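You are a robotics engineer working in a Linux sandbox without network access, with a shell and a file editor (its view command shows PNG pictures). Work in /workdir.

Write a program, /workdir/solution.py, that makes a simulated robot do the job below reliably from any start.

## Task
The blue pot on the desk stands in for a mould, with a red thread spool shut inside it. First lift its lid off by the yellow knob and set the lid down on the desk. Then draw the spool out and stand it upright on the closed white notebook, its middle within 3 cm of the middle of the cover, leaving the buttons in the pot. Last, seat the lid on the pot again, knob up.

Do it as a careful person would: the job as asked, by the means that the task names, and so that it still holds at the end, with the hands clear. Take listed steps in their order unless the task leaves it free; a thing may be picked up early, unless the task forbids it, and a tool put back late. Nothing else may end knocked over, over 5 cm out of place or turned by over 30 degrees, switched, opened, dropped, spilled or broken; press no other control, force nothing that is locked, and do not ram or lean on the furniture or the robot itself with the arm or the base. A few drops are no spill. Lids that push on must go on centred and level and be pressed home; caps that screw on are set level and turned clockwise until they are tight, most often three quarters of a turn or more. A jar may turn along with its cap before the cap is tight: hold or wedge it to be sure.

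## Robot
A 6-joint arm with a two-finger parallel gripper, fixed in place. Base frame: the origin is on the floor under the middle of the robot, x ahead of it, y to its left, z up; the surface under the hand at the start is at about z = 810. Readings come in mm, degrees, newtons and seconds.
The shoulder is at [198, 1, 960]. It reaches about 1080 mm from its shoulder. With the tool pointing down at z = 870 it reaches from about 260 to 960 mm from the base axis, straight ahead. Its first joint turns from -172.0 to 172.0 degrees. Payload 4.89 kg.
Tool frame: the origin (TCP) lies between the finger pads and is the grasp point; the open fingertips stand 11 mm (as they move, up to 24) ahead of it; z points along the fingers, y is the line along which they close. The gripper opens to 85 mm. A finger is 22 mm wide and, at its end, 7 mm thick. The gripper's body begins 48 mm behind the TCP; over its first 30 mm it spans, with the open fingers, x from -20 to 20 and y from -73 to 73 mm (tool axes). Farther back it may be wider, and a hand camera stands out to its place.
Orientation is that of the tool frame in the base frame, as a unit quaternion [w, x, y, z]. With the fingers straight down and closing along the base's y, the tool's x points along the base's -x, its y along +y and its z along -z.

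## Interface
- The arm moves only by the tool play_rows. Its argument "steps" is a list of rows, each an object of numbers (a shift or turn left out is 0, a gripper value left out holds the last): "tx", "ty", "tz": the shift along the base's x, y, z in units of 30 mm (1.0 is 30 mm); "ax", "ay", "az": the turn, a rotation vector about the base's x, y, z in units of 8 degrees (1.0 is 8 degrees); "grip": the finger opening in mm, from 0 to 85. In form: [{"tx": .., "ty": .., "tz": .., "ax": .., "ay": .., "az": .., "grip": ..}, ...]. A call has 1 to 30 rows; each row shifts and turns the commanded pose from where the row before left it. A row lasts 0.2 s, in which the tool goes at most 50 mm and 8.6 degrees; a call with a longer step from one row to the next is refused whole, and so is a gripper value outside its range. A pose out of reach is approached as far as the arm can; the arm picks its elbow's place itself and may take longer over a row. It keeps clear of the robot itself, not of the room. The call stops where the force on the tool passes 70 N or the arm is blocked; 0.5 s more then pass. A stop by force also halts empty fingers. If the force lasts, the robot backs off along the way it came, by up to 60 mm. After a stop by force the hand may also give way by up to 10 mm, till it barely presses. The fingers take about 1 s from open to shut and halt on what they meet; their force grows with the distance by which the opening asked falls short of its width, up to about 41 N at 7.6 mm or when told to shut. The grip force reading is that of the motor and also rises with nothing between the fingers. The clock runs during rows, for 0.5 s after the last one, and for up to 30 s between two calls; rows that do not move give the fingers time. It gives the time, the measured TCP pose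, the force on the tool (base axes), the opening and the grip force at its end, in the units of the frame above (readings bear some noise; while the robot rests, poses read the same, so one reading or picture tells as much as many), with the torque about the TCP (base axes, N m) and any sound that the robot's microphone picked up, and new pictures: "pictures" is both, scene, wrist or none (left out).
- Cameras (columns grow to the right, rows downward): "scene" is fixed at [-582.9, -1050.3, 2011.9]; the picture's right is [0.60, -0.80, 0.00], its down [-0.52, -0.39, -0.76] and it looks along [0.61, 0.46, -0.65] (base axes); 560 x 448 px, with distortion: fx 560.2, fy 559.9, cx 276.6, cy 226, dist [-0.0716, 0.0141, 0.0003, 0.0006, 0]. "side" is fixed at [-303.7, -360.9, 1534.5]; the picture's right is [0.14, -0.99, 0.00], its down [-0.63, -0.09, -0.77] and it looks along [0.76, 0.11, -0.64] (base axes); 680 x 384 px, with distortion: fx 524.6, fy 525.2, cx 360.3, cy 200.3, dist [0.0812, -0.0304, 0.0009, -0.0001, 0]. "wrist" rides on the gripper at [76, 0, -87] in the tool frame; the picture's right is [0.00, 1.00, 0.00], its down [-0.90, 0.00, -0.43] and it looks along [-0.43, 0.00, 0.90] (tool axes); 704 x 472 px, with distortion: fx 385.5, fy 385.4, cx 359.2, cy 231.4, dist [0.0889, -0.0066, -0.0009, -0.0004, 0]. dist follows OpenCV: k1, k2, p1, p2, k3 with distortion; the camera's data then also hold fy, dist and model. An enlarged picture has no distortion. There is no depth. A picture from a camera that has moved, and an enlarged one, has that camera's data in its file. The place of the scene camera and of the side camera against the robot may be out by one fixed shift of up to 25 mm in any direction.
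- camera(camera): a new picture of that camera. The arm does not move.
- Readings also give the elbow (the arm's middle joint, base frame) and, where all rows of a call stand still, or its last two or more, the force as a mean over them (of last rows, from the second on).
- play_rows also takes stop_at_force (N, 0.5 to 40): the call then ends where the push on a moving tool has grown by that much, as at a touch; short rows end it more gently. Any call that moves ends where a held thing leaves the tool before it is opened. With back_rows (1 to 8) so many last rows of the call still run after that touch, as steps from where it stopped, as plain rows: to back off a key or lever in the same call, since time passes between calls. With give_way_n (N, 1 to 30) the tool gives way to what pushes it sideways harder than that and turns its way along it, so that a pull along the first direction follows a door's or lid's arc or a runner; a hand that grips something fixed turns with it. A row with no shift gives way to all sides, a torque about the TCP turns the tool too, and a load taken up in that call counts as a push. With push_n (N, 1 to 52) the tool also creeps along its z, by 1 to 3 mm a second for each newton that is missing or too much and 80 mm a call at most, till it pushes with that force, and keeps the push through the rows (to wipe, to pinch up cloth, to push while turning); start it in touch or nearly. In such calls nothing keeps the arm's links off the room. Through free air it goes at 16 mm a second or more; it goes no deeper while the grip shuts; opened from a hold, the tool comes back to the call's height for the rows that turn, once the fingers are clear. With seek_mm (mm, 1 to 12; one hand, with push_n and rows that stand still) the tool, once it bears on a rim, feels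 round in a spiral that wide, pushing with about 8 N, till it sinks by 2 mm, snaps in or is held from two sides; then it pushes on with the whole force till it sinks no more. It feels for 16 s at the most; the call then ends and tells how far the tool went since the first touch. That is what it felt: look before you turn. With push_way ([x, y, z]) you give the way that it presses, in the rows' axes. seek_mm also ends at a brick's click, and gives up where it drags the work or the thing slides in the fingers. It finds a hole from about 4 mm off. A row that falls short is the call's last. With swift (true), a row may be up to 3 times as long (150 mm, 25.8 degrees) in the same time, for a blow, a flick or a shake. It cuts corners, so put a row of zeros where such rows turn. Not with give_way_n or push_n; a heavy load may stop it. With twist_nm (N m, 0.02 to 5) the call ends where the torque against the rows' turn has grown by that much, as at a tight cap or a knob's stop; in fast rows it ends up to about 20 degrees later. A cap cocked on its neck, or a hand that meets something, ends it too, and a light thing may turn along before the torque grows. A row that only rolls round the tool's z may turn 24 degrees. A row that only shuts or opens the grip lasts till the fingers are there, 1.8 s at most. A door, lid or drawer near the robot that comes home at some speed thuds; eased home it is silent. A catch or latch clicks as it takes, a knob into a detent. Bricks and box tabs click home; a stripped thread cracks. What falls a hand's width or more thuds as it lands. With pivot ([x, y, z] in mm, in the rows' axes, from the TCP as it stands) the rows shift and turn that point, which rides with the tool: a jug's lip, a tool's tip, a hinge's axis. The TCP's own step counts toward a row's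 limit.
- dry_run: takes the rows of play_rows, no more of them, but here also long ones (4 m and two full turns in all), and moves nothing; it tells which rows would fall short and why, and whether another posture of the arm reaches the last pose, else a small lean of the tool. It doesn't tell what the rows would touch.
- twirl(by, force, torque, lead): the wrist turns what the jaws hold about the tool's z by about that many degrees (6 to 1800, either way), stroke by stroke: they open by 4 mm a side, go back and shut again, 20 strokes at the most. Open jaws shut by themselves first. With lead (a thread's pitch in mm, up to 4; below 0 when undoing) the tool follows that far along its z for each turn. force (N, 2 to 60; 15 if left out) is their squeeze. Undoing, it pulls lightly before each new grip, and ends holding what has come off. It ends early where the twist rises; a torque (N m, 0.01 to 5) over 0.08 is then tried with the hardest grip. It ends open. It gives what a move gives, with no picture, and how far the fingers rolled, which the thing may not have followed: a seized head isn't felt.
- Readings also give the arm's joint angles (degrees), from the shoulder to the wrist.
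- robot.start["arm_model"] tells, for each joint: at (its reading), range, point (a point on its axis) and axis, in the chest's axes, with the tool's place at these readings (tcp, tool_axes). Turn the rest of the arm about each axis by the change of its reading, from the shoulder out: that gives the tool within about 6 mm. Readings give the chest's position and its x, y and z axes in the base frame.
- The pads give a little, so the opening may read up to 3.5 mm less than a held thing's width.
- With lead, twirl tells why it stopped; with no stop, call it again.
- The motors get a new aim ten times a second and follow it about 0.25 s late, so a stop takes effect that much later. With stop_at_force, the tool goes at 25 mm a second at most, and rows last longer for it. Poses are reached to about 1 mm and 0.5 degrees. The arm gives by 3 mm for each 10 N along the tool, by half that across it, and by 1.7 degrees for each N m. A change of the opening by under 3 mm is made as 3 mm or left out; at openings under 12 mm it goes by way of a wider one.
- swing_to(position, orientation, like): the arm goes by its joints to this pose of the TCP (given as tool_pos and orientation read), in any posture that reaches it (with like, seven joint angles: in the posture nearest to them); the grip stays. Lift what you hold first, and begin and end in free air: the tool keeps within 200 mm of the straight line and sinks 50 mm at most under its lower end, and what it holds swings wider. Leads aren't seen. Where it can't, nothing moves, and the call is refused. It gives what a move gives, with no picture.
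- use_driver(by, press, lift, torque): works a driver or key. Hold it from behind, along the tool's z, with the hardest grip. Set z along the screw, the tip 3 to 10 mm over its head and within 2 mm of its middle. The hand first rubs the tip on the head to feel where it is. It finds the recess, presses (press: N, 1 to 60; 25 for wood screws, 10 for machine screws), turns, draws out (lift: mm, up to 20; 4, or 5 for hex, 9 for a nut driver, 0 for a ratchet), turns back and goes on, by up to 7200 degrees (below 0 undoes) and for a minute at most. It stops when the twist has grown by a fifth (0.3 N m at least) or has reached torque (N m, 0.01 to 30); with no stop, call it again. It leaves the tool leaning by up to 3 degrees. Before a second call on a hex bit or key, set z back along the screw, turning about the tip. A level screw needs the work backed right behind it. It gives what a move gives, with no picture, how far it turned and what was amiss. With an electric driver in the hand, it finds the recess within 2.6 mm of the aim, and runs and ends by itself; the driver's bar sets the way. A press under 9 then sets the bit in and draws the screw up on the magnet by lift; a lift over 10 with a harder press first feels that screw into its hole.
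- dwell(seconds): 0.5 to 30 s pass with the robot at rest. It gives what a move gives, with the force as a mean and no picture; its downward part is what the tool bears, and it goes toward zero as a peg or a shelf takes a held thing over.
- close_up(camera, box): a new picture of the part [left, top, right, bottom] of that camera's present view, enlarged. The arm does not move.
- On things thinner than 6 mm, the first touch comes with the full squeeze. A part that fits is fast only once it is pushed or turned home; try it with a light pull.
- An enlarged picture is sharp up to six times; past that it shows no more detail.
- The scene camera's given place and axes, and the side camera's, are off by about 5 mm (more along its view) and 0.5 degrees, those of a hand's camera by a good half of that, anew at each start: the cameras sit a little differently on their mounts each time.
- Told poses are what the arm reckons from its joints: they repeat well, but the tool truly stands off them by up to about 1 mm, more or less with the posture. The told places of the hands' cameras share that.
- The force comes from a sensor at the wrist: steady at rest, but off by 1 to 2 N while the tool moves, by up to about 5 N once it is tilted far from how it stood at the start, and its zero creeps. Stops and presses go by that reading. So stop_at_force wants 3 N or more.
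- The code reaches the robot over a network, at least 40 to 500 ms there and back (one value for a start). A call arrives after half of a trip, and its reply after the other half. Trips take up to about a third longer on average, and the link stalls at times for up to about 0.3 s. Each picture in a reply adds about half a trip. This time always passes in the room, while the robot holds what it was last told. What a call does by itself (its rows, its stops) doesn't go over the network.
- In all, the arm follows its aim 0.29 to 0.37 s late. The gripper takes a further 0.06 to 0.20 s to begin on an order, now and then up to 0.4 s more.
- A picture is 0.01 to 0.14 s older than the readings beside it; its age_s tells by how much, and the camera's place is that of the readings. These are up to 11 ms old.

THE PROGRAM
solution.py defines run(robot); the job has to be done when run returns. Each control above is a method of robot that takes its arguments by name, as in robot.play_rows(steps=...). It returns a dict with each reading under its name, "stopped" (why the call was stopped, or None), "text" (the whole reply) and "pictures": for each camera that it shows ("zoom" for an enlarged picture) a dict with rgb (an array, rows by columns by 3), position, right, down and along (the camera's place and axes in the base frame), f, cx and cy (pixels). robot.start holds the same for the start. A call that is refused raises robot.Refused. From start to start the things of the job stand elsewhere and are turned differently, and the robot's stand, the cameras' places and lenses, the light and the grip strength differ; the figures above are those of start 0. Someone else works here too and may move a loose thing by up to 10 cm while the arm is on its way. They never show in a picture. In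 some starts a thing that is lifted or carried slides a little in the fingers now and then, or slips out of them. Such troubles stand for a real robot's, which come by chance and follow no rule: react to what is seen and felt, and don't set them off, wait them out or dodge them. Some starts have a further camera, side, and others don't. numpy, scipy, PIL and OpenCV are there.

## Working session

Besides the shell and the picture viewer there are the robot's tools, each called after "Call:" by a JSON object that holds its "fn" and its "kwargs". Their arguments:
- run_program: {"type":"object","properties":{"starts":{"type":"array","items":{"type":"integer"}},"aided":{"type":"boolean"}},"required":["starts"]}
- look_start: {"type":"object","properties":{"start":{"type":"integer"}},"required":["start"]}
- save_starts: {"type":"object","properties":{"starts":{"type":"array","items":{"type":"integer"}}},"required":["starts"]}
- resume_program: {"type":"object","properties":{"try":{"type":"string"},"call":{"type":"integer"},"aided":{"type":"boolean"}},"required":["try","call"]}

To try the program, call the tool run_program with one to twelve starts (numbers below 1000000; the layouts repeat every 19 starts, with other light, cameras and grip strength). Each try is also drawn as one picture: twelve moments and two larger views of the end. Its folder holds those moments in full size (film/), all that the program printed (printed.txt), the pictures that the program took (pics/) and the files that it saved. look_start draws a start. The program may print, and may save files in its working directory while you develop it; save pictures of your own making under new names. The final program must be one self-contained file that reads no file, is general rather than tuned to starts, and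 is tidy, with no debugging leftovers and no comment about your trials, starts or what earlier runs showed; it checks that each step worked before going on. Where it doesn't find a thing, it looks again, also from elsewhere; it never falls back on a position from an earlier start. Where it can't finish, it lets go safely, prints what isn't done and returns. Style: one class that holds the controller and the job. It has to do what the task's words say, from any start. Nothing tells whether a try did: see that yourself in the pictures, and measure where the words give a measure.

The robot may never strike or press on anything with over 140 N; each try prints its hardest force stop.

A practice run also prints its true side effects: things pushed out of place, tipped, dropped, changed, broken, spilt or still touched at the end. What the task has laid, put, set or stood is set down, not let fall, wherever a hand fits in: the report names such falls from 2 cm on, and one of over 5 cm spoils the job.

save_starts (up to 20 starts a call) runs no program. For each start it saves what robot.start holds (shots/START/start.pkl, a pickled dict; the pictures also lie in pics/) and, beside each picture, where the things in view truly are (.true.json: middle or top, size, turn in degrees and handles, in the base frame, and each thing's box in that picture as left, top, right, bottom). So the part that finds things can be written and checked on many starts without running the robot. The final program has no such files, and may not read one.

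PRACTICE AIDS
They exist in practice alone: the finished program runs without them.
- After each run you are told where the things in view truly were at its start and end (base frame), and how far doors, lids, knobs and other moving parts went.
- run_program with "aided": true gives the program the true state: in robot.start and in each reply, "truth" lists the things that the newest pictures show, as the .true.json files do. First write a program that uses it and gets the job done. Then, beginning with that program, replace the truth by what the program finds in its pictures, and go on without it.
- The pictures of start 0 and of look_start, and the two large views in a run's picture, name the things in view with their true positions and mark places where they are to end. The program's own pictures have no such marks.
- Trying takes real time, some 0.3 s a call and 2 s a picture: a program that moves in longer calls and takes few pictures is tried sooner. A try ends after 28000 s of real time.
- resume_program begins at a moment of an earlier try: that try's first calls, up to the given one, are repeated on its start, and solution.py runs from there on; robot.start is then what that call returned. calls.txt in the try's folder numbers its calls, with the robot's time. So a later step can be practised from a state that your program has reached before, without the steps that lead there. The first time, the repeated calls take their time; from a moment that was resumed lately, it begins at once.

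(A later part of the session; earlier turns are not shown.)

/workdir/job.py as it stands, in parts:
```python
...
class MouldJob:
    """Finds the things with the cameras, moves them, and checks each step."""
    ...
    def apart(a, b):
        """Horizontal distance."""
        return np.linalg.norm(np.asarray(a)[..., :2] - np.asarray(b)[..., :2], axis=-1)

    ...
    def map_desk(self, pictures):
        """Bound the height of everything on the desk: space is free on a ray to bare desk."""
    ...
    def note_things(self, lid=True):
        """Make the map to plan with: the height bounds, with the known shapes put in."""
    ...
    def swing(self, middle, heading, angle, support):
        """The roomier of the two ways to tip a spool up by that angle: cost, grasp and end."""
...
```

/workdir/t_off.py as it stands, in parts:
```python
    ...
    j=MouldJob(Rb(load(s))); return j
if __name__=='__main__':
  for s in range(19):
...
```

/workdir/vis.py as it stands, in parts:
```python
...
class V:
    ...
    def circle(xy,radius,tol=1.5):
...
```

```bash
cd /workdir; sed -n 825,1044p job.py; cat tail.py
```

```text
        """A bare place, and the headings there, at which a lying spool can be tipped up."""
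        fit = (self.room() > 45) & self.in_reach(self.cells) & (self.from_wall(self.cells) > 130)
        fit &= self.apart(self.cells, self.lid) > LID_RADIUS + 45
        places = self.cells[::8, ::8][fit[::8, ::8]]
        self.require(len(places), "no free patch of desk was found for the spool")
        options = []
        for place in sorted(places, key=lambda place: self.apart(place, near)):
            middle = np.r_[place, DESK + SPOOL_RADIUS]
            costs = {heading: self.swing(middle, heading, 90, DESK)[0]
                     for heading in (self.facing - 90, self.facing + 90)}
            options.append((max(costs.values()), middle))
            if options[-1][0] == 0:
                break
        return min(options, key=lambda option: option[0])[1]

    def right_spool(self, middle, axis, tried):
        """One move towards standing a fallen spool: tip it up, or lay it where there's room."""
        elevation = np.degrees(np.arcsin(axis[2]))
        extent = SPOOL_HALF * abs(axis[2]) + SPOOL_RADIUS * np.hypot(*axis[:2])
        support = max(middle[2] - extent, DESK)
        headings = range(0, 180, 30) if elevation < -60 else [self.heading(axis)]
        cost, grasp, end = min((self.swing(middle, heading, min(90 - elevation, 90), support)
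                                for heading in headings), key=lambda plan: plan[0])
        if cost < 3 and not -60 < elevation < -6 and "swing" not in tried:
            tried.add("swing")
            self.take_spool(grasp, 40, middle, axis)
            self.move(self.raised(grasp, 24), self.raised(end, 20))
            self.touch_down(end[2] - 16)
        else:
            options = [(self.grasp_cost(grasp, opening, support) + abs(pitch) / 10, (turn, pitch),
                        grasp, opening)
                       for turn, opening in ((0, 40), (180, 40), (90, 55), (270, 55))
                       for pitch in (0, -15, 15, -30, 30)
                       for yaw in [self.facing + self.wrap(self.heading(axis) + turn - self.facing)]
                       for grasp in [self.spool_grasp(middle, yaw, pitch)]
                       if (turn, pitch) not in tried and (opening == 40 or elevation > -60)]
            _, (turn, pitch), grasp, opening = min(options, key=lambda option: option[0])
            tried.add((turn, pitch))
            bench = self.choose_bench(middle)
            if elevation < -60:
                bench[2] = DESK + SPOOL_HALF
            yaws = [self.facing + self.wrap(side + turn) for side in (-90, 90)]
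            yaw = min((yaw for yaw in yaws if abs(yaw - self.facing) < 100),
                      key=lambda yaw: abs(yaw - grasp[3]))
            end = self.spool_grasp(bench, yaw, pitch)
            self.take_spool(grasp, opening, middle, axis)
            self.carry(self.raised(end, 20), SPOOL_LOAD * [1, 1, 0.4, 1.5])
            self.touch_down(end[2] - 10)
        self.release()
        tried.clear()
        return self.pose[:2] + 45 * self.rotation(self.pose).apply(UP)[:2]

    def fetch_spool(self):
        """Find the spool on the desk, stand it up if it has fallen, and take it from above."""
        pictures = self.survey()
        book = self.notebook_in(pictures, self.book, 150)
        self.book = self.book if book is None else book
        places = [place for picture in pictures for place in self.threads_in(picture)]
        self.require(places, "the spool was not found")
        near = min(places, key=lambda place: self.apart(places, place).sum())
        for _ in range(6):
            middle, axis, views = self.locate_spool(near)
            self.map_desk(pictures + views)
            self.heights[self.apart(self.cells, middle) < SPOOL_RADIUS + 4] = DESK
            self.note_things()
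            if axis[2] > 0.95:
                support = middle[2] - SPOOL_HALF
                yaw = self.roomiest_yaw(middle, middle[2] + 13, 40, support)
                self.take_spool(self.spool_grasp(middle, yaw), 40, middle, axis)
                return
            near = self.right_spool(middle, axis, self.tried)
        raise RuntimeError("the spool could not be stood up")

    def put_on_notebook(self, overlap):
        """Stand the held spool, of which the fingers cover that much, on the cover's middle."""
        rest = COVER + 2 * SPOOL_HALF - overlap + FINGER_TIP
        load = SPOOL_LOAD - [0, 0, overlap - 7, 0]
        for _ in range(3):
            self.note_things()
            yaw = self.roomiest_yaw(self.book, rest, 45, COVER)
            picture = self.carry(self.at(self.book, rest + 16, yaw), load)
            book = self.notebook_in([picture], self.book, 110)
            if book is None or self.apart(book, self.book) < 8:
                break
            self.book = book
        self.touch_down(rest - 28)
        self.release()

    # ------------------------------------------------------------------ the steps

    def find_things(self):
        """Find the pot, calibrate the hand's camera on its knob, and map the desk."""
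        start = self.robot.start["pictures"]
        names = [name for name in ("wrist", "side", "scene") if name in start]
        self.move(self.at(self.pose, CRUISE, self.pose[3]), grip=85)
        self.mount = np.zeros(6)
        knob = self.rough_knob((self.robot.camera(camera=name)["pictures"][name]
                                for name in names[::-1]), KNOB_SEATED)
        yaw = self.pose[3] + self.wrap(self.heading(self.pose) - self.pose[3])
        if knob is None:
            knob = self.rough_knob((self.move(self.at(self.pose, CRUISE, yaw + turn), look=True)
                                    for turn in (0, -60, -120, 60, 120)), KNOB_SEATED)
        self.require(knob is not None, "the pot was not found")
        yaw += self.wrap(self.heading(knob) - yaw)
        first = self.move(self.at(knob[:2] - 110 * self.towards(yaw), CRUISE, yaw), look=True)
        knob = self.rough_knob([first], KNOB_SEATED)
        self.require(knob is not None, "the knob was not seen from close by")
        knob = self.rough_knob([self.move(self.at(knob, CRUISE, yaw), look=True)], KNOB_SEATED)
        self.require(knob is not None, "the knob was not seen from above")
        views = [self.move(self.at(knob, z, yaw + turn), look=True)
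                 for z, turn in ((CRUISE, -75), (CRUISE, 75), (CRUISE, 0), (CRUISE - 30, 0))]
        self.require(self.calibrate(views), "the views of the knob did not agree")
        views = [first] + views[:3]
        self.learn_desk_colour(views)
        self.wall = None
        self.map_desk(views)
        self.book = self.notebook_in(self.survey(views), self.pot, 600)
        self.require(self.book is not None, "the notebook was not found")
        self.choose_parking()

    def open_pot(self):
        """Lift the lid by its knob and set it down on the desk."""
        self.find_lid()
        self.take_lid()
        self.park_lid()
        seen = self.lid_in(self.look())
        self.require(seen is not None, "the lid was not seen on the desk")
        self.lid, tilt = seen
        if tilt > 4 or self.lid[2] > DESK + LID_FOOT + 6:
            self.bare &= self.apart(self.cells, self.parking) > 40
            self.choose_parking()
            raise RuntimeError("the lid does not lie flat on the desk")

    def stand_spool(self):
        """Take the spool, out of the pot or from wherever it is, and stand it on the notebook."""
        book = self.notebook_in([self.view(self.book, self.facing)], self.book, 110)
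        self.book = self.book if book is None else book
        if self.draw_spool():
            self.put_on_notebook(7)
        else:
            self.fetch_spool()
            self.put_on_notebook(33)
        self.check_spool()

    def check_spool(self):
        middle, axis, pictures = self.locate_spool(self.book)
        book = self.notebook_in(pictures, self.book, 110)
        self.require(book is not None, "the notebook was not seen under the spool")
        self.book = book
        self.require(axis[2] > 0.95, "the spool does not stand upright")
        self.require(self.apart(middle, book) < 20, "the spool is off the middle of the cover")

    def close_pot(self):
        """Seat the lid on the pot."""
        if self.lid[2] > POT_RIM:
            self.open_pot()
        self.find_open_pot()
        if self.find_lid() > 4:
            self.open_pot()
            self.find_lid()
        edge_at_rest = self.take_lid()
        self.note_things(lid=False)
        rest = KNOB_SEATED + KNOB_GRIP
        self.lid = np.r_[(self.pose[:2] + self.pot) / 2, DESK + LID_FOOT]
        picture = self.carry(self.at(self.pot, rest + 16, self.facing), LID_LOAD)
        self.lid = np.r_[self.pot, KNOB_SEATED]
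        edge = self.edge_in_hand(picture)
        if edge is None or self.apart(edge, edge_at_rest) > 7 or not self.pot_is_below(picture):
            self.park_lid()
            raise RuntimeError("the lid and the pot are not in line")
        slid = self.rotation(self.measured).apply(edge - edge_at_rest)
        self.move(self.at(self.pot - slid[:2], rest + 10, self.facing))
        if self.touch_down(rest - 8) < rest + 5:
            self.press(2.5)
        self.release()
        seen = self.lid_in(self.look())
        self.require(seen is not None, "the lid was not seen on the pot")
        self.lid, tilt = seen
        self.require(tilt < 2.5 and abs(self.lid[2] - KNOB_SEATED) < 2.2
                     and self.apart(self.lid, self.pot) < 3, "the lid is not seated")

    def pot_is_below(self, picture):
        """With the lid held over the pot's place, no blue may show beside the lid."""
        cells = self.grid(self.pot, 170, 2)
        blue = self.from_above(picture, self.mask(picture, "blue"), cells,
                               self.pose[2] - KNOB_GRIP - LID_EDGE)
        return blue[self.apart(cells, self.pot) > LID_RADIUS + 9].sum() < 60

    def attempt(self, step, tries):
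        """Do a step, starting it afresh after each trouble.  False if it never worked."""
        for _ in range(tries):
            try:
                step()
                return True
            except Exception as trouble:
                print(f"{step.__name__.replace('_', ' ')}: {trouble}")
                self.let_go()
        return False

    def run(self):
        self.tried = set()
        steps = [(self.find_things, 4, "finding the things"),
                 (self.open_pot, 6, "setting the lid on the desk"),
                 (self.stand_spool, 8, "standing the spool on the notebook"),
                 (self.close_pot, 7, "seating the lid")]
        for index, (step, tries, _) in enumerate(steps):
            if not self.attempt(step, tries):
                print("Not done:", ", ".join(name for _, _, name in steps[index:]))
                return
        if not self.attempt(self.check_spool, 2):
            if not all(self.attempt(step, 4) for step in
                       (self.open_pot, self.stand_spool, self.close_pot)):
                print("Not done: the spool was disturbed and could not be put right")
                return
        self.move(self.overhead(self.pose))
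        print("Done: the spool stands on the notebook and the lid is seated.")


def run(robot):
    MouldJob(robot).run()


# ---- development logging only
import sys as _sys, pickle as _pickle, traceback as _tb, time as _time
_np = np
class _Proxy:
    def __init__(s, r):
        s.r = r; s.start = r.start; s.Refused = r.Refused; s.f = open('log.txt', 'w'); s.n = 0; s.T = {}; s.pics = []
    def w(s, *a):
        print(*a, file=s.f, flush=True)
    def __getattr__(s, name):
        def call(**k):
            out = getattr(s.r, name)(**k); s.n += 1
            fr = _sys._getframe(1); st = []
            while fr and fr.f_code.co_name not in ('attempt', 'run'):
                st.append(fr.f_code.co_name); fr = fr.f_back
            st = [x for x in st[::-1] if x not in ('play', 'move', '<genexpr>', '<listcomp>')]
            ch = []
            for t in out.get('truth') or []:
                n = t['name']
                if 'centre' not in t or 'tissue' in n or 'button' in n or 'swab' == n[-4:] or 'key' in n: continue
                o = s.T.get(n)
                if (o is None and n in ('thread spool', 'pot', 'notebook')) or o is not None and (np.abs(np.subtract(o['centre'], t['centre'])).max() > 1.2 or abs(o.get('tilt', 0) - t.get('tilt', 0)) > 1.5):
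                    ch.append(f"{n}{[int(x) for x in t['centre']]}y{t.get('yaw')}t{t.get('tilt')}"); s.T[n] = t
                s.T.setdefault(n, t)
            extra = [x for x in out['text'].split('\n') if x.split(':')[0] not in out and 'picture' not in x]
            if name == 'dry_run': s.w(s.n, 'dry', out['text'][:300]); return out
            q = out.get('orientation'); ang = ''
            if q is not None:
                ang = np.round((Rotation.from_quat(np.roll(q, -1)) * FINGERS_DOWN.inv()).as_euler('ZYX', degrees=True)[:2]).astype(int).tolist()
            s.w(s.n, f"t{out.get('clock', 0):.0f}", '>'.join(st[-3:]), out.get('tool_pos'), ang, 'Fz', out.get('ft_force', [0, 0, 0])[2], 'g', out.get('grip_width'), (out.get('stopped') or '')[:40], *ch, *[e[:60] for e in extra])
            for c, p in (out.get('pictures') or {}).items():
                s.pics.append((s.n, '>'.join(st[-3:]), {**p, 'rgb': cv2.imencode('.png', p['rgb'])[1]}, {n: t for n, t in ((t['name'], t) for t in out.get('truth') or [])}))
            return out
        return call
def _watch(name, px):
    f = getattr(MouldJob, name)
    def g(self, *a, **k):
        t0 = _time.process_time()
        try: r = f(self, *a, **k)
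        except Exception as e:
            if not getattr(e, 'seen', 0):
                px.w('   !!', name, repr(e)[:150] if isinstance(e, RuntimeError) else _tb.format_exc()); e.seen = 1
            raise
        if name not in _STEPS:
            show = r[:2] if name == 'locate_spool' else r
            with np.printoptions(precision=1, suppress=True, linewidth=200):
                px.w('   ..', name, ' '.join(str(np.round(x, 2 if name == 'locate_spool' else 1)) if x is not None else 'None' for x in (show if isinstance(show, tuple) else [show])))
        return r
    g.__name__ = name
    setattr(MouldJob, name, g)
_STEPS = ('find_things', 'open_pot', 'stand_spool', 'close_pot', 'check_spool')
def run(robot):
    px = _Proxy(robot)
    for n in _STEPS + ('lid_in', 'circle_in', 'notebook_in', 'spool_top_in', 'deepest_yaw', 'locate_spool', 'hole_contrast', 'choose_bench'): _watch(n, px)
    job = MouldJob(px)
    try: _main(job)
    finally:
        st = {k: v for k, v in vars(job).items() if k not in ('robot', 'reply')}
        _pickle.dump((st, px.pics), open('log.pkl', 'wb'))
def _main(job): job.run()
```

```bash
cd /workdir; ls runs/011_start3 runs/011_start3/pics; cut -c1-220 runs/011_start3/log.txt | head -50; cat runs/011_start3/printed.txt
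```

```text
runs/011_start3:
calls.txt
film
film.png
log.pkl
log.txt
pics
printed.txt
solution.py

runs/011_start3/pics:
000_scene.json
000_scene.png
000_side.json
000_side.png
000_wrist.json
000_wrist.png
002_scene.json
002_scene.png
003_side.json
003_side.png
004_wrist.json
004_wrist.png
005_wrist.json
005_wrist.png
006_wrist.json
006_wrist.png
008_wrist.json
008_wrist.png
009_wrist.json
009_wrist.png
011_wrist.json
011_wrist.png
016_scene.json
016_scene.png
017_side.json
017_side.png
018_wrist.json
018_wrist.png
019_wrist.json
019_wrist.png
020_wrist.json
020_wrist.png
022_wrist.json
022_wrist.png
023_wrist.json
023_wrist.png
025_wrist.json
025_wrist.png
030_scene.json
030_scene.png
031_side.json
031_side.png
032_wrist.json
032_wrist.png
033_wrist.json
033_wrist.png
034_wrist.json
034_wrist.png
036_wrist.json
036_wrist.png
037_wrist.json
037_wrist.png
039_wrist.json
039_wrist.png
044_scene.json
044_scene.png
045_side.json
045_side.png
046_wrist.json
046_wrist.png
047_wrist.json
047_wrist.png
048_wrist.json
048_wrist.png
050_wrist.json
050_wrist.png
051_wrist.json
051_wrist.png
053_wrist.json
053_wrist.png
1 t2 g>find_things [134.7, -544.2, 1044.9] [0, 0] Fz 0.5 g 85.2  notebook[396, -280, 819]y-67.0t0 pot[444, -390, 875]y-135.0t0
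2 t0 g>find_things>rough_knob None  Fz 0 g None 
3 t0 g>find_things>rough_knob None  Fz 0 g None 
4 t0 g>find_things>rough_knob None  Fz 0 g None 
5 t5 g>find_things>rough_knob [134.7, -544.1, 1045.1] [-76, 0] Fz 0.5 g 85.2 
6 t7 g>find_things>rough_knob [134.6, -544.2, 1045.0] [-136, 0] Fz 0.7 g 85.2 
7 t10 g>find_things>rough_knob [134.9, -544.1, 1044.9] [164, 0] Fz 0.4 g 85.2 
8 t15 g>find_things>rough_knob [135.1, -544.1, 1044.8] [-16, 0] Fz -0.4 g 85.2 
9 t17 g>find_things>rough_knob [134.9, -544.3, 1044.7] [44, 0] Fz 0.3 g 85.2 
   !! find_things RuntimeError('the pot was not found')
10 t19 let_go>jaws [134.9, -544.3, 1044.6] [44, 0] Fz 0.1 g 60.4 
11 t20 let_go [134.9, -544.3, 1044.6] [44, 0] Fz 0.1 g 60.4 
12 t21 g>find_things [134.9, -544.2, 1044.7] [44, 0] Fz 0.3 g 85.2 
13 t0 g>find_things>rough_knob None  Fz 0 g None 
14 t0 g>find_things>rough_knob None  Fz 0 g None 
15 t0 g>find_things>rough_knob None  Fz 0 g None 
16 t26 g>find_things>rough_knob [134.7, -544.2, 1045.2] [-76, 0] Fz 0.3 g 85.2 
17 t28 g>find_things>rough_knob [134.8, -544.2, 1045.1] [-136, 0] Fz 0.1 g 85.2 
18 t30 g>find_things>rough_knob [134.7, -544.2, 1045.1] [164, 0] Fz 0.4 g 85.2 
19 t36 g>find_things>rough_knob [134.8, -544.3, 1044.9] [-16, 0] Fz 0.1 g 85.2 
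20 t38 g>find_things>rough_knob [134.8, -544.3, 1044.8] [44, 0] Fz -0.2 g 85.2 
   !! find_things RuntimeError('the pot was not found')
21 t39 let_go>jaws [134.8, -544.3, 1044.8] [44, 0] Fz 0.2 g 60.4 
22 t40 let_go [134.8, -544.3, 1044.8] [44, 0] Fz 0.0 g 60.4 
23 t42 g>find_things [134.7, -544.1, 1045.8] [44, 0] Fz -0.4 g 85.2 
24 t0 g>find_things>rough_knob None  Fz 0 g None 
25 t0 g>find_things>rough_knob None  Fz 0 g None 
26 t0 g>find_things>rough_knob None  Fz 0 g None 
27 t46 g>find_things>rough_knob [135.2, -543.8, 1045.5] [-76, 0] Fz 0.0 g 85.2 
28 t49 g>find_things>rough_knob [135.4, -543.9, 1045.4] [-136, 0] Fz 0.1 g 85.2 
29 t51 g>find_things>rough_knob [135.4, -543.7, 1045.6] [164, 0] Fz -0.1 g 85.2 
30 t56 g>find_things>rough_knob [135.4, -543.9, 1045.5] [-16, 0] Fz 0.6 g 85.2 
31 t59 g>find_things>rough_knob [135.3, -543.9, 1045.4] [44, 0] Fz 0.6 g 85.2 
   !! find_things RuntimeError('the pot was not found')
32 t60 let_go>jaws [135.3, -543.9, 1045.4] [44, 0] Fz 0.5 g 60.4 
33 t62 let_go [135.3, -543.9, 1045.4] [44, 0] Fz 0.4 g 60.4 
34 t63 g>find_things [135.3, -543.9, 1045.4] [44, 0] Fz 0.5 g 85.2 
35 t0 g>find_things>rough_knob None  Fz 0 g None 
36 t0 g>find_things>rough_knob None  Fz 0 g None 
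37 t0 g>find_things>rough_knob None  Fz 0 g None 
38 t67 g>find_things>rough_knob [135.2, -543.7, 1045.2] [-76, 0] Fz -0.2 g 85.2 
39 t70 g>find_things>rough_knob [135.2, -543.8, 1045.1] [-136, 0] Fz 0.1 g 85.2 
40 t72 g>find_things>rough_knob [135.2, -543.9, 1045.0] [164, 0] Fz 0.1 g 85.2 
41 t77 g>find_things>rough_knob [135.1, -543.8, 1044.9] [-16, 0] Fz 0.2 g 85.2 
42 t80 g>find_things>rough_knob [135.0, -543.8, 1044.8] [44, 0] Fz -0.4 g 85.2 
   !! find_things RuntimeError('the pot was not found')
43 t81 let_go>jaws [135.0, -543.8, 1044.8] [44, 0] Fz -0.4 g 60.4 
44 t82 let_go [135.0, -543.8, 1044.8] [44, 0] Fz -0.2 g 60.4 
find things: the pot was not found
find things: the pot was not found
find things: the pot was not found
find things: the pot was not found
Not done: finding the things, setting the lid on the desk, standing the spool on the notebook, seating the lid
```

```bash
cd /workdir; cat > mk.py <<'E'
import sys, cv2, numpy as np
def mont(files, cols, w, out='v.png'):
    ims=[]
    for f in files:
        im=cv2.imread(f) if isinstance(f,str) else f
        h=int(w*0.68); s=min(w/im.shape[1],h/im.shape[0])
        im=cv2.resize(im,None,fx=s,fy=s,interpolation=cv2.INTER_AREA)
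        c=np.zeros((h,w,3),np.uint8); c[:im.shape[0],:im.shape[1]]=im[:h,:w]
        if isinstance(f,str): cv2.putText(c,f.split('/')[-1],(4,14),0,0.45,(0,255,0),1)
        ims.append(c)
    while len(ims)%cols: ims.append(np.zeros_like(ims[0]))
    cv2.imwrite(out,np.vstack([np.hstack(ims[i:i+cols]) for i in range(0,len(ims),cols)]))
if __name__=='__main__':
    mont(sys.argv[3:],int(sys.argv[1]),int(sys.argv[2]))
E
cd runs/011_start3/pics; python3 ../../../mk.py 3 480 000_scene.png 000_side.png 000_wrist.png 002_scene.png 003_side.png 004_wrist.png 005_wrist.png 009_wrist.png 011_wrist.png; mv v.png /workdir/v.png
```

```text
(no output)
```

View /workdir/v.png

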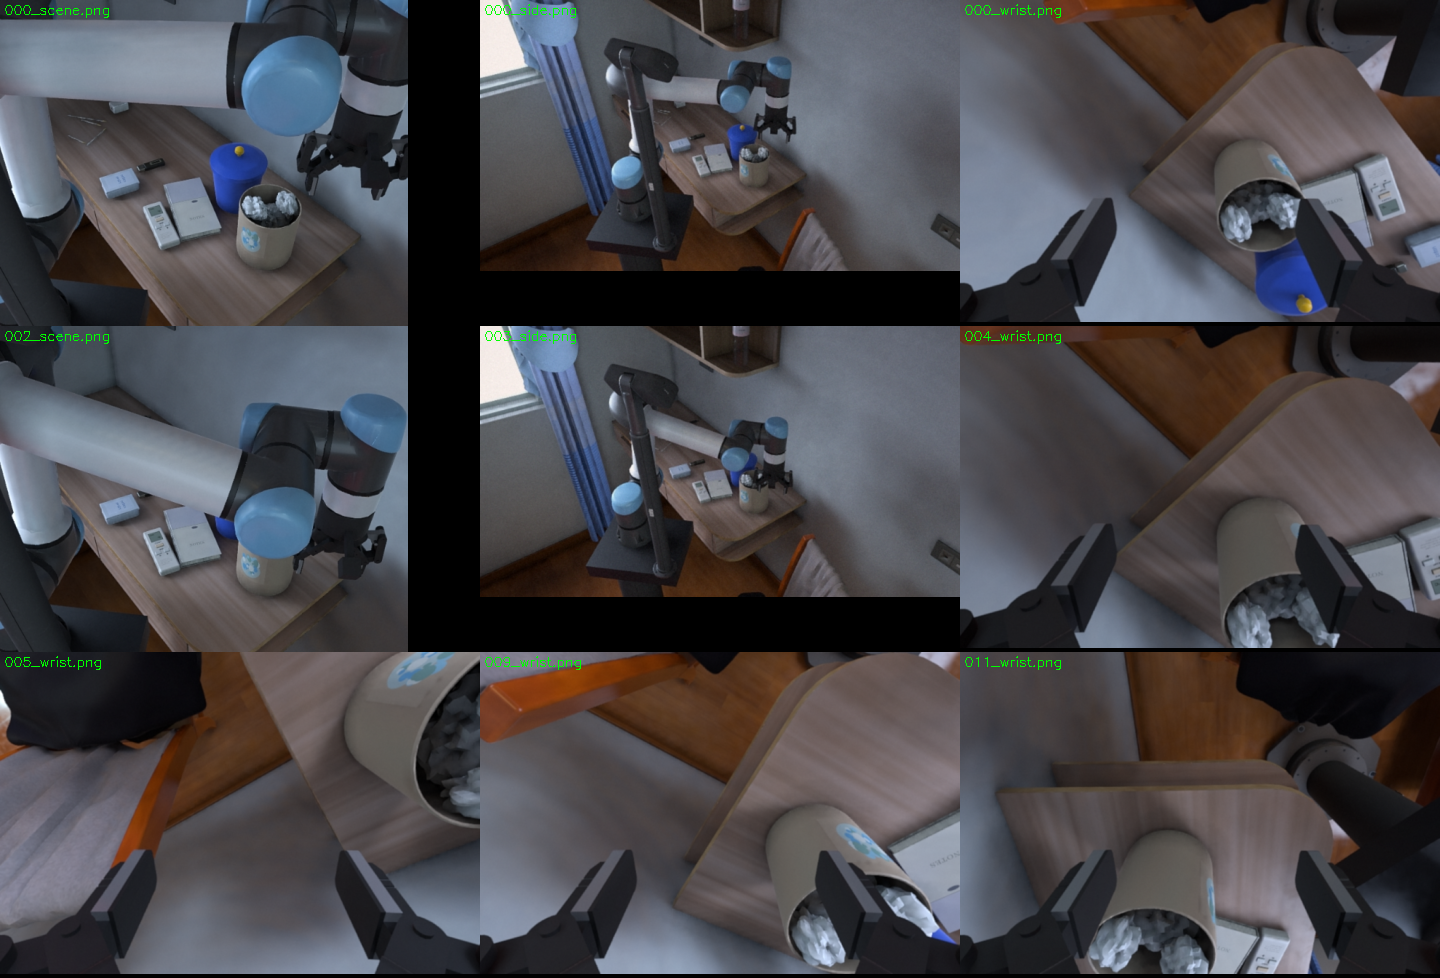

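```bash
cd /workdir; cut -c1-200 runs/011_start6/log.txt | sed -n 28,260p; cat runs/011_start6/printed.txt
```

```text
22 t50 park_lid>release>jaws [615.3, -274.4, 864.2] [-45, 0] Fz 0.1 g 38.4 
23 t51 open_pot>park_lid>release [614.9, -274.1, 909.0] [-45, 0] Fz 0.2 g 38.4 
24 t0 g>open_pot>look None  Fz 0 g None 
   .. lid_in [ 615.4 -274.4  850.1] 0.6
25 t55 stand_spool>view>travel [396.2, -279.0, 1045.1] [-45, 0] Fz -0.1 g 85.3  thread spool[444, -390, 839]y-135.0t0
   .. notebook_in [ 395.6 -280.2   24. ]
26 t58 find_open_pot>view>travel [444.0, -390.2, 1044.9] [-45, 0] Fz 0.4 g 85.3 
   .. circle_in [ 443.5 -390.1]
27 t60 stand_spool>draw_spool>travel [443.6, -389.6, 980.2] [-45, 0] Fz 0.5 g 34.3 
   .. circle_in [ 443.5 -390. ]
   .. spool_top_in [ 443.2 -390. ]
28 t61 g>stand_spool>draw_spool [443.6, -389.6, 980.2] [-45, 0] Fz 0.7 g 34.3 
29 t66 stand_spool>draw_spool>feel [443.8, -390.0, 889.9] [-45, 0] Fz 0.6 g 34.3 
30 t66 draw_spool>g>deepest_yaw [443.8, -390.0, 890.0] [-45, 0] Fz 0.7 g 34.3 
31 t70 g>deepest_yaw>feel [444.1, -390.6, 882.1] [-45, 0] Fz 0.8 g 34.3 stopped in row 12: the force on the tool
32 t71 draw_spool>g>deepest_yaw [443.8, -390.5, 888.4] [-45, 0] Fz 0.0 g 34.3 
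33 t72 draw_spool>g>deepest_yaw [443.0, -389.5, 888.4] [-36, 0] Fz 0.2 g 34.3 
34 t74 g>deepest_yaw>feel [443.1, -389.9, 881.0] [-36, 0] Fz 1.1 g 34.3 stopped in row 10: the force on the tool
35 t76 draw_spool>g>deepest_yaw [443.3, -390.0, 887.9] [-36, 0] Fz 0.3 g 34.3 
36 t77 draw_spool>g>deepest_yaw [443.3, -390.0, 888.0] [-54, 0] Fz 0.2 g 34.3 
37 t80 g>deepest_yaw>feel [443.6, -390.1, 881.2] [-54, 0] Fz 0.5 g 34.3 stopped in row 10: the force on the tool notebook[364, -298, 819]y-67.0t0 notebook cover[365, -301, 828]yNonetNone
38 t81 draw_spool>g>deepest_yaw [443.5, -389.9, 888.2] [-54, 0] Fz 0.2 g 34.3 
   .. deepest_yaw -32.2 879.1
39 t82 g>stand_spool>draw_spool [443.5, -390.0, 888.3] [-32, 0] Fz 0.3 g 34.3 
40 t84 g>stand_spool>draw_spool [443.4, -390.2, 880.6] [-32, 0] Fz 0.4 g 34.3 
41 t85 stand_spool>draw_spool>press [443.6, -390.2, 879.5] [-32, 0] Fz 4.5 g 34.3 
42 t87 stand_spool>draw_spool>jaws [443.1, -389.5, 877.6] [-32, 0] Fz 0.5 g 27.9 
43 t89 g>stand_spool>draw_spool [443.3, -389.6, 1009.0] [-32, 0] Fz -0.1 g 27.9  thread spool[445, -390, 969]y-135.0t1
44 t93 stand_spool>put_on_notebook>carry [395.3, -279.4, 904.1] [-105, 0] Fz 0.9 g 27.9  thread spool[395, -280, 864]y152.0t1
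   .. notebook_in [ 365.6 -298.2   24. ]
45 t94 stand_spool>put_on_notebook>carry [388.5, -283.4, 958.5] [-92, 0] Fz 0.3 g 26.5 stopped in row 4: the held thing left th thread spool[417, -286, 843]y76.0t90
   !! stand_spool RuntimeError('a move ended early (stopped in row 4: the held thing left the tool; the commanded pose is now the measured one)')
46 t96 let_go>jaws [388.6, -283.4, 958.5] [-92, 0] Fz 0.5 g 42.5 
47 t97 let_go [388.5, -283.1, 988.2] [-92, 0] Fz 0.1 g 42.5 
48 t99 let_go [388.7, -283.2, 1044.9] [-92, 0] Fz -0.1 g 42.5 
49 t102 stand_spool>view>travel [365.9, -298.3, 1045.3] [-45, 0] Fz -0.1 g 85.3 
   .. notebook_in [ 363.6 -298.2   24. ]
50 t104 find_open_pot>view>travel [443.2, -390.5, 1044.1] [-45, 0] Fz 0.6 g 85.3 
   .. circle_in [ 443.5 -390.6]
51 t106 stand_spool>draw_spool>travel [443.2, -390.6, 979.8] [-45, 0] Fz 0.8 g 33.7 
   .. circle_in [ 443.1 -389.9]
   .. spool_top_in None
52 t110 survey>view>travel [444.2, -390.1, 1045.0] [-120, 0] Fz 0.1 g 84.7 
53 t115 survey>view>travel [443.8, -389.4, 1045.2] [30, 0] Fz 0.0 g 84.7 
54 t118 survey>view>travel [351.0, -297.7, 1044.5] [-45, 0] Fz 0.5 g 84.7 
55 t121 survey>view>travel [512.9, -134.5, 1045.4] [-45, 0] Fz 0.6 g 84.7 
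56 t124 survey>view>travel [673.1, 28.8, 1044.9] [-45, 0] Fz 0.4 g 84.7 
   .. notebook_in [ 363.6 -298.2   24. ]
57 t129 locate_spool>view>travel [362.7, -233.4, 1044.6] [-45, 0] Fz 0.2 g 84.7 
58 t132 locate_spool>view>travel [447.0, -223.3, 1044.9] [-110, 0] Fz 0.7 g 84.7 
59 t137 locate_spool>view>travel [348.2, -313.5, 1045.2] [20, 0] Fz 0.5 g 84.7 
   .. hole_contrast 0.5
   .. hole_contrast None
   .. locate_spool [ 412.4 -284.4  841.9] [-0.9  0.2  0.2]
   .. choose_bench [587.1 -53.9 824. ]
60 t144 right_spool>take_spool>travel [411.7, -284.4, 899.6] [-104, 0] Fz 0.8 g 54.7 
61 t147 right_spool>take_spool>feel [412.4, -285.2, 857.7] [-104, 0] Fz 2.2 g 54.7 stopped in row 9: the force on the tool 
62 t148 fetch_spool>right_spool>take_spool [412.0, -284.7, 859.6] [-104, 0] Fz 0.6 g 54.7 
63 t150 right_spool>take_spool>jaws [412.1, -284.7, 859.8] [-104, 0] Fz 0.4 g 42.8  thread spool[412, -285, 843]y76.0t90
64 t152 fetch_spool>right_spool>take_spool [411.8, -284.7, 879.8] [-104, 0] Fz 0.0 g 42.8  thread spool[412, -285, 863]y76.0t90
65 t156 fetch_spool>right_spool>carry [587.1, -53.4, 857.5] [-45, 0] Fz 0.4 g 42.8  thread spool[588, -53, 840]y134.0t90
66 t158 right_spool>touch_down>feel [587.2, -53.0, 840.9] [-45, 0] Fz 1.5 g 42.8 stopped in row 8: the force on the tool  thread spool[588, -53, 824]y135.0t90
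67 t160 right_spool>release>jaws [587.2, -53.0, 840.9] [-45, 0] Fz 1.2 g 58.8 
68 t161 fetch_spool>right_spool>release [587.6, -53.2, 885.6] [-45, 0] Fz 0.3 g 58.8 
69 t164 locate_spool>view>travel [537.9, -3.4, 1044.9] [-45, 0] Fz 0.8 g 84.7 
70 t167 locate_spool>view>travel [607.9, 15.7, 1044.5] [-110, 0] Fz 0.4 g 84.7 
71 t172 locate_spool>view>travel [521.6, -76.7, 1045.0] [20, 0] Fz 0.9 g 84.7 
   .. hole_contrast 0.5
   .. hole_contrast None
   .. locate_spool [590.2 -50.7 823.3] [0.6 0.8 0.2]
72 t178 right_spool>take_spool>travel [615.1, -20.6, 873.6] [50, 39] Fz 0.2 g 40.1 
73 t181 right_spool>take_spool>feel [596.9, -41.5, 837.6] [50, 38] Fz 0.3 g 40.1 
74 t183 right_spool>take_spool>jaws [596.8, -41.5, 837.7] [50, 38] Fz 0.5 g 27.2 
75 t184 fetch_spool>right_spool>take_spool [604.9, -32.4, 853.0] [50, 38] Fz 0.0 g 27.2  thread spool[595, -43, 839]y137.0t90
76 t187 stand_spool>fetch_spool>right_spool [581.8, -58.4, 865.2] [50, -38] Fz 1.3 g 27.2  thread spool[587, -50, 847]y57.0t166
77 t189 right_spool>touch_down>feel [582.4, -58.9, 852.2] [50, -38] Fz 2.4 g 27.2 stopped in row 7: the force on the tool  thread spool[588, -51, 834]y57.0t166
78 t190 right_spool>release>jaws [582.4, -58.9, 852.2] [50, -38] Fz 1.8 g 42.8  thread spool[582, -56, 831]y54.0t180
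79 t192 fetch_spool>right_spool>release [564.7, -79.9, 887.5] [50, -38] Fz 1.5 g 43.2 
80 t197 locate_spool>view>travel [532.0, -8.7, 1045.2] [-45, 0] Fz -0.2 g 85.3 
81 t200 locate_spool>view>travel [599.3, 17.1, 1045.6] [-110, 0] Fz 0.9 g 85.3 
82 t205 locate_spool>view>travel [519.2, -71.1, 1045.0] [20, 0] Fz 0.9 g 85.3 
   .. hole_contrast 0.2
   .. hole_contrast None
   .. locate_spool [581.5 -56.1 832.9] [ 0.1 -0.1 -1. ]
   .. choose_bench [619.1 -21.9 824. ]
83 t212 right_spool>take_spool>travel [581.5, -55.8, 891.0] [-44, 0] Fz 0.7 g 40.1 
84 t214 right_spool>take_spool>feel [581.5, -55.9, 846.1] [-44, 0] Fz 1.2 g 40.1 
85 t216 right_spool>take_spool>jaws [581.5, -56.0, 845.8] [-44, 0] Fz 1.0 g 27.2 
86 t217 fetch_spool>right_spool>take_spool [581.0, -55.7, 865.6] [-44, 0] Fz -0.3 g 27.2  thread spool[582, -56, 851]y54.0t180
87 t221 fetch_spool>right_spool>carry [619.9, -22.1, 864.6] [45, 0] Fz 0.4 g 27.2  thread spool[620, -21, 850]y143.0t180
88 t223 right_spool>touch_down>feel [619.5, -22.0, 845.8] [45, 0] Fz 1.2 g 27.2 stopped in row 10: the force on the tool thread spool[620, -21, 832]y143.0t180
89 t225 right_spool>release>jaws [619.5, -22.0, 845.8] [45, 0] Fz 0.8 g 43.5 
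90 t226 fetch_spool>right_spool>release [619.5, -22.2, 890.7] [45, 0] Fz 0.6 g 43.5 
91 t231 locate_spool>view>travel [570.4, 26.9, 1044.7] [-45, 0] Fz 0.8 g 85.3 
92 t234 locate_spool>view>travel [636.2, 51.2, 1045.1] [-110, 0] Fz 0.7 g 85.3 
93 t238 locate_spool>view>travel [556.3, -35.2, 1045.1] [21, 0] Fz 0.5 g 85.3 
   .. hole_contrast 0.2
   .. hole_contrast None
   .. locate_spool [619.1 -21.9 833.4] [ 0.1 -0.1 -1. ]
   .. choose_bench [715.1 -21.9 824. ]
94 t245 right_spool>take_spool>travel [618.0, -21.1, 891.2] [-44, 0] Fz 1.1 g 40.5 
95 t248 right_spool>take_spool>feel [618.3, -21.2, 846.0] [-44, 0] Fz 1.4 g 40.5 
96 t249 right_spool>take_spool>jaws [618.3, -21.2, 846.1] [-44, 0] Fz 1.8 g 27.2 
97 t250 fetch_spool>right_spool>take_spool [618.3, -20.9, 866.3] [-44, 0] Fz -0.1 g 27.2  thread spool[620, -22, 852]y143.0t180
98 t254 fetch_spool>right_spool>carry [714.3, -21.1, 864.3] [45, 0] Fz 0.8 g 27.5  thread spool[716, -20, 832]y-127.0t180
99 t255 right_spool>touch_down>feel [714.6, -20.9, 861.6] [45, 0] Fz 1.3 g 27.2 stopped in row 4: the force on the tool 
100 t257 right_spool>release>jaws [714.6, -20.9, 861.6] [45, 0] Fz 0.9 g 43.2 
101 t258 fetch_spool>right_spool>release [714.2, -21.0, 906.7] [45, 0] Fz 0.7 g 43.2 
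102 t263 locate_spool>view>travel [665.0, 28.2, 1044.3] [-45, 0] Fz 0.6 g 85.3 
103 t266 locate_spool>view>travel [732.4, 52.2, 1044.5] [-110, 0] Fz 0.3 g 85.3 
104 t271 locate_spool>view>travel [652.5, -34.4, 1044.6] [20, 0] Fz 0.9 g 85.3 
   .. hole_contrast 0.2
   .. hole_contrast None
   .. locate_spool [714.9 -19.9 833.8] [ 0.1 -0.1 -1. ]
105 t279 right_spool>take_spool>travel [739.1, 18.1, 880.3] [-120, -45] Fz 0.1 g 40.5 
106 t282 right_spool>take_spool>feel [722.2, -8.1, 848.3] [-120, -45] Fz 0.3 g 40.5 
107 t284 right_spool>take_spool>jaws [722.1, -8.0, 848.2] [-120, -45] Fz 0.3 g 27.2 
108 t285 fetch_spool>right_spool>take_spool [728.9, 3.8, 862.3] [-120, -45] Fz -0.3 g 27.2  thread spool[722, -8, 846]y-126.0t180
109 t288 stand_spool>fetch_spool>right_spool [709.0, -32.7, 867.5] [-120, 45] Fz 2.0 g 27.2  thread spool[717, -18, 853]y152.0t90
110 t292 right_spool>touch_down>feel [709.6, -32.4, 838.3] [-120, 45] Fz 2.9 g 27.2 stopped in row 13: the force on the tool thread spool[718, -18, 824]y150.0t90
111 t293 right_spool>release>jaws [709.6, -32.4, 838.4] [-120, 45] Fz 2.7 g 42.8 
112 t294 fetch_spool>right_spool>release [692.7, -59.6, 870.3] [-120, 45] Fz 2.1 g 42.8 
113 t300 locate_spool>view>travel [659.1, 16.9, 1045.4] [-45, 0] Fz 0.6 g 85.3 
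114 t303 locate_spool>view>travel [738.1, 48.7, 1044.6] [-110, 0] Fz 0.6 g 85.3 
115 t308 locate_spool>view>travel [653.6, -41.8, 1045.1] [20, 0] Fz 0.5 g 85.3 
   .. hole_contrast 0.7
   .. hole_contrast None
   .. locate_spool [720.3 -17.4 822.5] [0.5 0.9 0.2]
116 t314 right_spool>take_spool>travel [737.8, 17.8, 871.9] [63, 38] Fz 0.3 g 40.5 
117 t317 right_spool>take_spool>feel [726.1, -7.3, 837.3] [63, 38] Fz 0.1 g 40.5 
118 t318 right_spool>take_spool>jaws [726.1, -7.2, 837.4] [63, 38] Fz 0.6 g 27.5 
119 t319 fetch_spool>right_spool>take_spool [731.0, 3.6, 852.8] [63, 38] Fz -0.7 g 27.5  thread spool[724, -8, 839]y150.0t90
120 t322 stand_spool>fetch_spool>right_spool [715.3, -27.8, 866.6] [63, -39] Fz 1.0 g 27.2  thread spool[720, -18, 848]y73.0t11
121 t324 right_spool>touch_down>feel [715.1, -27.6, 851.8] [62, -38] Fz 2.7 g 27.2 stopped in row 7: the force on the tool  thread spool[720, -18, 834]y73.0t12
122 t326 right_spool>release>jaws [715.1, -27.6, 851.8] [62, -38] Fz 2.4 g 42.8  thread spool[718, -22, 831]y72.0t0
123 t328 fetch_spool>right_spool>release [701.9, -52.3, 887.2] [62, -38] Fz 1.2 g 42.8 
   !! stand_spool RuntimeError('the spool could not be stood up')
124 t329 let_go>jaws [701.9, -52.3, 887.2] [62, -38] Fz 1.4 g 58.8 
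125 t330 let_go [693.0, -68.2, 910.4] [62, -38] Fz 1.5 g 58.8 
126 t333 let_go [692.9, -69.0, 1045.0] [62, 0] Fz -0.1 g 58.8 
127 t337 stand_spool>view>travel [363.8, -297.9, 1044.7] [-45, 0] Fz 0.9 g 84.7 
   .. notebook_in [ 363.6 -298.2   24. ]
128 t340 find_open_pot>view>travel [443.8, -390.3, 1044.6] [-45, 0] Fz 0.7 g 84.7 
   .. circle_in [ 443.5 -390.4]
129 t342 stand_spool>draw_spool>travel [443.3, -389.8, 980.1] [-45, 0] Fz 1.5 g 34.3 
   .. circle_in [ 443.5 -390.1]
   .. spool_top_in None
130 t346 survey>view>travel [443.4, -390.4, 1044.9] [-120, 0] Fz 0.5 g 85.3 
131 t351 survey>view>travel [443.5, -390.5, 1044.9] [30, 0] Fz 0.3 g 85.3 
132 t354 survey>view>travel [350.4, -297.9, 1044.5] [-45, 0] Fz 0.6 g 85.3 
133 t357 survey>view>travel [513.3, -133.7, 1044.7] [-45, 0] Fz 0.8 g 85.3 
134 t360 survey>view>travel [675.0, 29.0, 1044.9] [-45, 0] Fz 0.6 g 85.3 
   .. notebook_in [ 363.6 -298.2   24. ]
135 t362 locate_spool>view>travel [658.0, 26.2, 1045.2] [-45, 0] Fz 0.1 g 85.3 
136 t366 locate_spool>view>travel [732.9, 49.2, 1044.8] [-110, 0] Fz 0.2 g 85.3 
137 t370 locate_spool>view>travel [654.9, -37.6, 1044.9] [20, 0] Fz 0.9 g 85.3 
   .. hole_contrast 1.1
   .. hole_contrast None
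   .. locate_spool [716.8 -22.5 833.1] [-0.1  0.1  1. ]
138 t377 fetch_spool>take_spool>travel [716.6, -22.8, 890.6] [-45, 0] Fz 1.3 g 40.5 
139 t379 fetch_spool>take_spool>feel [717.0, -23.0, 845.5] [-45, 0] Fz 1.2 g 40.5 
140 t381 fetch_spool>take_spool>jaws [717.0, -23.0, 845.4] [-45, 0] Fz 1.5 g 26.9 
141 t382 stand_spool>fetch_spool>take_spool [717.1, -23.2, 865.3] [-45, 0] Fz 0.8 g 26.9  thread spool[717, -22, 851]y72.0t0
142 t387 stand_spool>put_on_notebook>carry [364.0, -298.1, 878.8] [-60, 0] Fz 0.5 g 27.2  thread spool[364, -298, 863]y57.0t0
   .. notebook_in [ 363.6 -298.2   24. ]
143 t390 put_on_notebook>touch_down>feel [364.3, -298.1, 865.7] [-60, 0] Fz 1.5 g 27.2 stopped in row 7: the force on the tool  thread spool[365, -298, 850]y57.0t0
144 t391 put_on_notebook>release>jaws [364.3, -298.1, 865.7] [-60, 0] Fz 0.8 g 43.5 
145 t393 stand_spool>put_on_notebook>release [364.0, -297.8, 910.8] [-60, 0] Fz 0.2 g 43.9 
146 t395 locate_spool>view>travel [314.4, -248.6, 1044.6] [-45, 0] Fz 0.7 g 84.7 
147 t398 locate_spool>view>travel [387.1, -230.9, 1044.5] [-110, 0] Fz 0.4 g 84.7 
148 t403 locate_spool>view>travel [298.4, -320.9, 1044.8] [20, 0] Fz 0.3 g 84.7 
   .. hole_contrast 1.0
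   .. hole_contrast None
   .. locate_spool [ 364.1 -297.7  851.6] [-0.1  0.1  1. ]
   .. notebook_in [ 363.6 -298.2   24. ]
149 t407 find_open_pot>view>travel [443.7, -390.3, 1044.8] [-45, 0] Fz 0.6 g 84.7 
   .. circle_in [ 443.5 -390.6]
150 t410 find_lid>view>travel [615.6, -274.9, 1045.2] [-45, 0] Fz 0.2 g 84.7 
   .. lid_in [ 615.1 -274.4  849.7] 0.7
151 t412 close_pot>find_lid>travel [614.8, -274.3, 899.1] [-45, 0] Fz 0.5 g 44.9 
   .. lid_in [ 615.3 -274.2  850. ] 0.7
152 t0 close_pot>find_lid>look None  Fz 0 g None 
   .. lid_in [ 615.3 -274.3  850. ] 0.7
153 t413 g>close_pot>take_lid [615.4, -274.7, 894.1] [-45, 0] Fz 0.8 g 44.9 
154 t416 close_pot>take_lid>feel [615.7, -275.0, 863.4] [-45, 0] Fz 1.2 g 44.9 
155 t0 close_pot>take_lid>look None  Fz 0 g None 
   .. circle_in [ 616.1 -275.7]
156 t417 close_pot>take_lid>jaws [615.7, -275.0, 863.5] [-45, 0] Fz 1.3 g 22.4 
157 t419 g>close_pot>take_lid [615.5, -274.6, 879.9] [-45, 0] Fz -0.1 g 22.4  pot lid[616, -274, 851]y-135.0t0
158 t422 g>close_pot>carry [443.2, -390.8, 1004.3] [-45, 0] Fz 0.1 g 22.4  pot lid[443, -391, 976]y-134.0t0
   .. circle_in [ 443.9 -391.2]
159 t424 g>close_pot [443.4, -390.7, 999.0] [-45, 0] Fz 0.2 g 22.4  pot lid[443, -390, 971]y-134.0t0
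160 t425 close_pot>touch_down>feel [443.4, -391.2, 988.6] [-45, 0] Fz 1.3 g 22.4 stopped in row 6: the force on the tool  pot lid[443, -391, 960]y-134.0t0
161 t427 g>close_pot>press [443.4, -391.4, 988.5] [-45, 0] Fz 5.4 g 22.4 
162 t429 close_pot>release>jaws [443.4, -391.4, 988.5] [-45, 0] Fz 1.1 g 38.4 
163 t430 g>close_pot>release [443.2, -391.2, 1030.6] [-45, 0] Fz -0.2 g 38.4 
164 t0 g>close_pot>look None  Fz 0 g None 
   .. lid_in [ 443.  -390.8  975.4] 0.8
165 t433 locate_spool>view>travel [314.2, -248.6, 1044.6] [-45, 0] Fz 0.4 g 85.3 
166 t436 locate_spool>view>travel [388.3, -231.0, 1045.2] [-109, 0] Fz 0.2 g 85.3 
167 t441 locate_spool>view>travel [298.9, -321.2, 1044.7] [20, 0] Fz -0.1 g 85.3 
   .. hole_contrast 1.0
   .. hole_contrast None
   .. locate_spool [ 364.2 -297.7  851.8] [-0.1  0.1  1. ]
   .. notebook_in [ 363.6 -298.2   24. ]
168 t443  [299.0, -321.1, 1044.7] [20, 0] Fz 0.2 g 85.3 
stand spool: a move ended early (stopped in row 4: the held thing left the tool; the commanded pose is now the measured one)
stand spool: the spool could not be stood up
Done: the spool stands on the notebook and the lid is seated.
```

```bash
cd /workdir; cut -c1-200 runs/011_start16/log.txt | tail -32; for s in 2 4 5 7 8 9 12 17 18; do echo "== $s $(wc -l < runs/011_start$s/log.txt)"; cat runs/011_start$s/printed.txt; done
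```

```text
   .. notebook_in [ 467.1 -278.1   24. ]
51 t110 find_open_pot>view>travel [515.1, -390.0, 1044.7] [-44, 0] Fz 0.4 g 85.2 
   .. circle_in [ 514.8 -389.8]
52 t113 find_lid>view>travel [686.7, -274.9, 1044.9] [-45, 0] Fz 0.2 g 84.8 
   .. lid_in [ 686.9 -274.2  848. ] 0.6
53 t115 close_pot>find_lid>travel [687.3, -274.0, 897.2] [-45, 0] Fz -0.6 g 44.8 
   .. lid_in [ 686.7 -274.6  849.8] 0.6
54 t0 close_pot>find_lid>look None  Fz 0 g None 
   .. lid_in [ 686.7 -274.6  849.8] 0.6
55 t116 g>close_pot>take_lid [686.3, -274.5, 893.9] [-45, 0] Fz -0.5 g 45.2 
56 t118 close_pot>take_lid>feel [686.4, -274.3, 863.7] [-44, 0] Fz -0.4 g 44.8 
57 t0 close_pot>take_lid>look None  Fz 0 g None 
   .. circle_in [ 687.  -275.1]
58 t120 close_pot>take_lid>jaws [686.4, -274.2, 863.9] [-44, 0] Fz 0.0 g 22.4 
59 t121 g>close_pot>take_lid [686.3, -274.6, 879.9] [-44, 0] Fz -1.0 g 22.4  pot lid[686, -275, 851]y-135.0t0
60 t125 g>close_pot>carry [514.4, -390.0, 1004.9] [-44, 0] Fz -0.7 g 22.0  pot lid[515, -390, 977]y-139.0t3
   .. circle_in [ 517.7 -388.7]
61 t126 g>close_pot [512.5, -392.0, 998.7] [-44, 0] Fz 0.4 g 22.0  pot lid[513, -392, 971]y-139.0t3
62 t127 close_pot>touch_down>feel [511.9, -392.0, 991.6] [-45, 0] Fz -1.0 g 22.0 stopped in row 5: the force on the tool  pot lid[512, -392, 963]y-139.0t1
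63 t129 g>close_pot>press [512.7, -391.5, 989.5] [-45, 0] Fz 0.3 g 22.0  pot lid[513, -392, 961]y-139.0t1
64 t130 close_pot>release>jaws [512.8, -391.6, 988.8] [-45, 0] Fz 0.2 g 38.4 
65 t131 g>close_pot>release [512.4, -391.5, 1033.9] [-45, 0] Fz -0.1 g 38.4 
66 t0 g>close_pot>look None  Fz 0 g None 
   .. lid_in [ 512.8 -392.   975.2] 0.4
67 t134 locate_spool>view>travel [417.6, -228.2, 1044.9] [-45, 0] Fz -0.6 g 85.2 
68 t137 locate_spool>view>travel [490.8, -214.3, 1044.5] [-110, 0] Fz -0.1 g 85.2 
69 t142 locate_spool>view>travel [402.6, -303.8, 1045.1] [20, 0] Fz 0.1 g 85.2 
   .. hole_contrast 1.0
   .. hole_contrast None
   .. locate_spool [ 466.9 -281.4  851.6] [-0.1  0.1  1. ]
   .. notebook_in [ 467.1 -278.1   24. ]
70 t144  [402.6, -303.7, 1045.1] [20, 0] Fz 0.2 g 85.2 
== 2 98
Done: the spool stands on the notebook and the lid is seated.
== 4 98
Done: the spool stands on the notebook and the lid is seated.
== 5 98
Done: the spool stands on the notebook and the lid is seated.
== 7 98
Done: the spool stands on the notebook and the lid is seated.
== 8 98
Done: the spool stands on the notebook and the lid is seated.
== 9 98
Done: the spool stands on the notebook and the lid is seated.
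== 12 98
Done: the spool stands on the notebook and the lid is seated.
== 17 99
Done: the spool stands on the notebook and the lid is seated.
== 18 98
Done: the spool stands on the notebook and the lid is seated.
```

```bash
cd /workdir; cat > lg.py <<'E'
import pickle, cv2, numpy as np, importlib, job as J
def load(run):
    st, pics = pickle.load(open(f'runs/{run}/log.pkl','rb'))
    j = J.MouldJob.__new__(J.MouldJob); vars(j).update(st)
    P = {}
    for n, stack, p, T in pics:
        p = dict(p); p['rgb'] = cv2.imdecode(p['rgb'], 1); p['stack']=stack; p['T']=T; P[n] = p
    return j, P
def mapimg(j, H, marks=()):
    im = cv2.applyColorMap(np.clip((H-810)*255/190,0,255).astype(np.uint8), cv2.COLORMAP_JET)
    im[H<=810] = 255
    im = cv2.resize(im, None, fx=2, fy=2, interpolation=cv2.INTER_NEAREST)
    for m in marks:
        c = ((np.array(m[:2]) - j.cells[0,0])/J.CELL*2).astype(int)
        cv2.circle(im, tuple(c.tolist()), 6, (255,0,255), 2)
    return im[::-1]
E
cat > t1.py <<'E'
from lg import *
j,P=load('011_start6')
pics=[P[n] for n in (52,53,54,55,56,80,81,82)]
j.map_desk(pics); mid=np.array([581.5,-56.1,832.9])
j.heights[j.apart(j.cells,mid)<18]=810
j.lid=np.array([615.4,-274.4,850]); j.note_things()
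print([round(j.swing(mid,h,90,810)[0],1) for h in range(0,180,30)], j.facing, j.wall)
cv2.imwrite('v.png', mapimg(j,j.things,[mid,[619,-22],[715,-20],[0,0]]))
E
python3 t1.py
```

```text
[np.float64(333.2), np.float64(131.8), np.float64(35.7), np.float64(171.3), np.float64(364.8), np.float64(383.6)] -44.8325281704423 748.0054183974931
```

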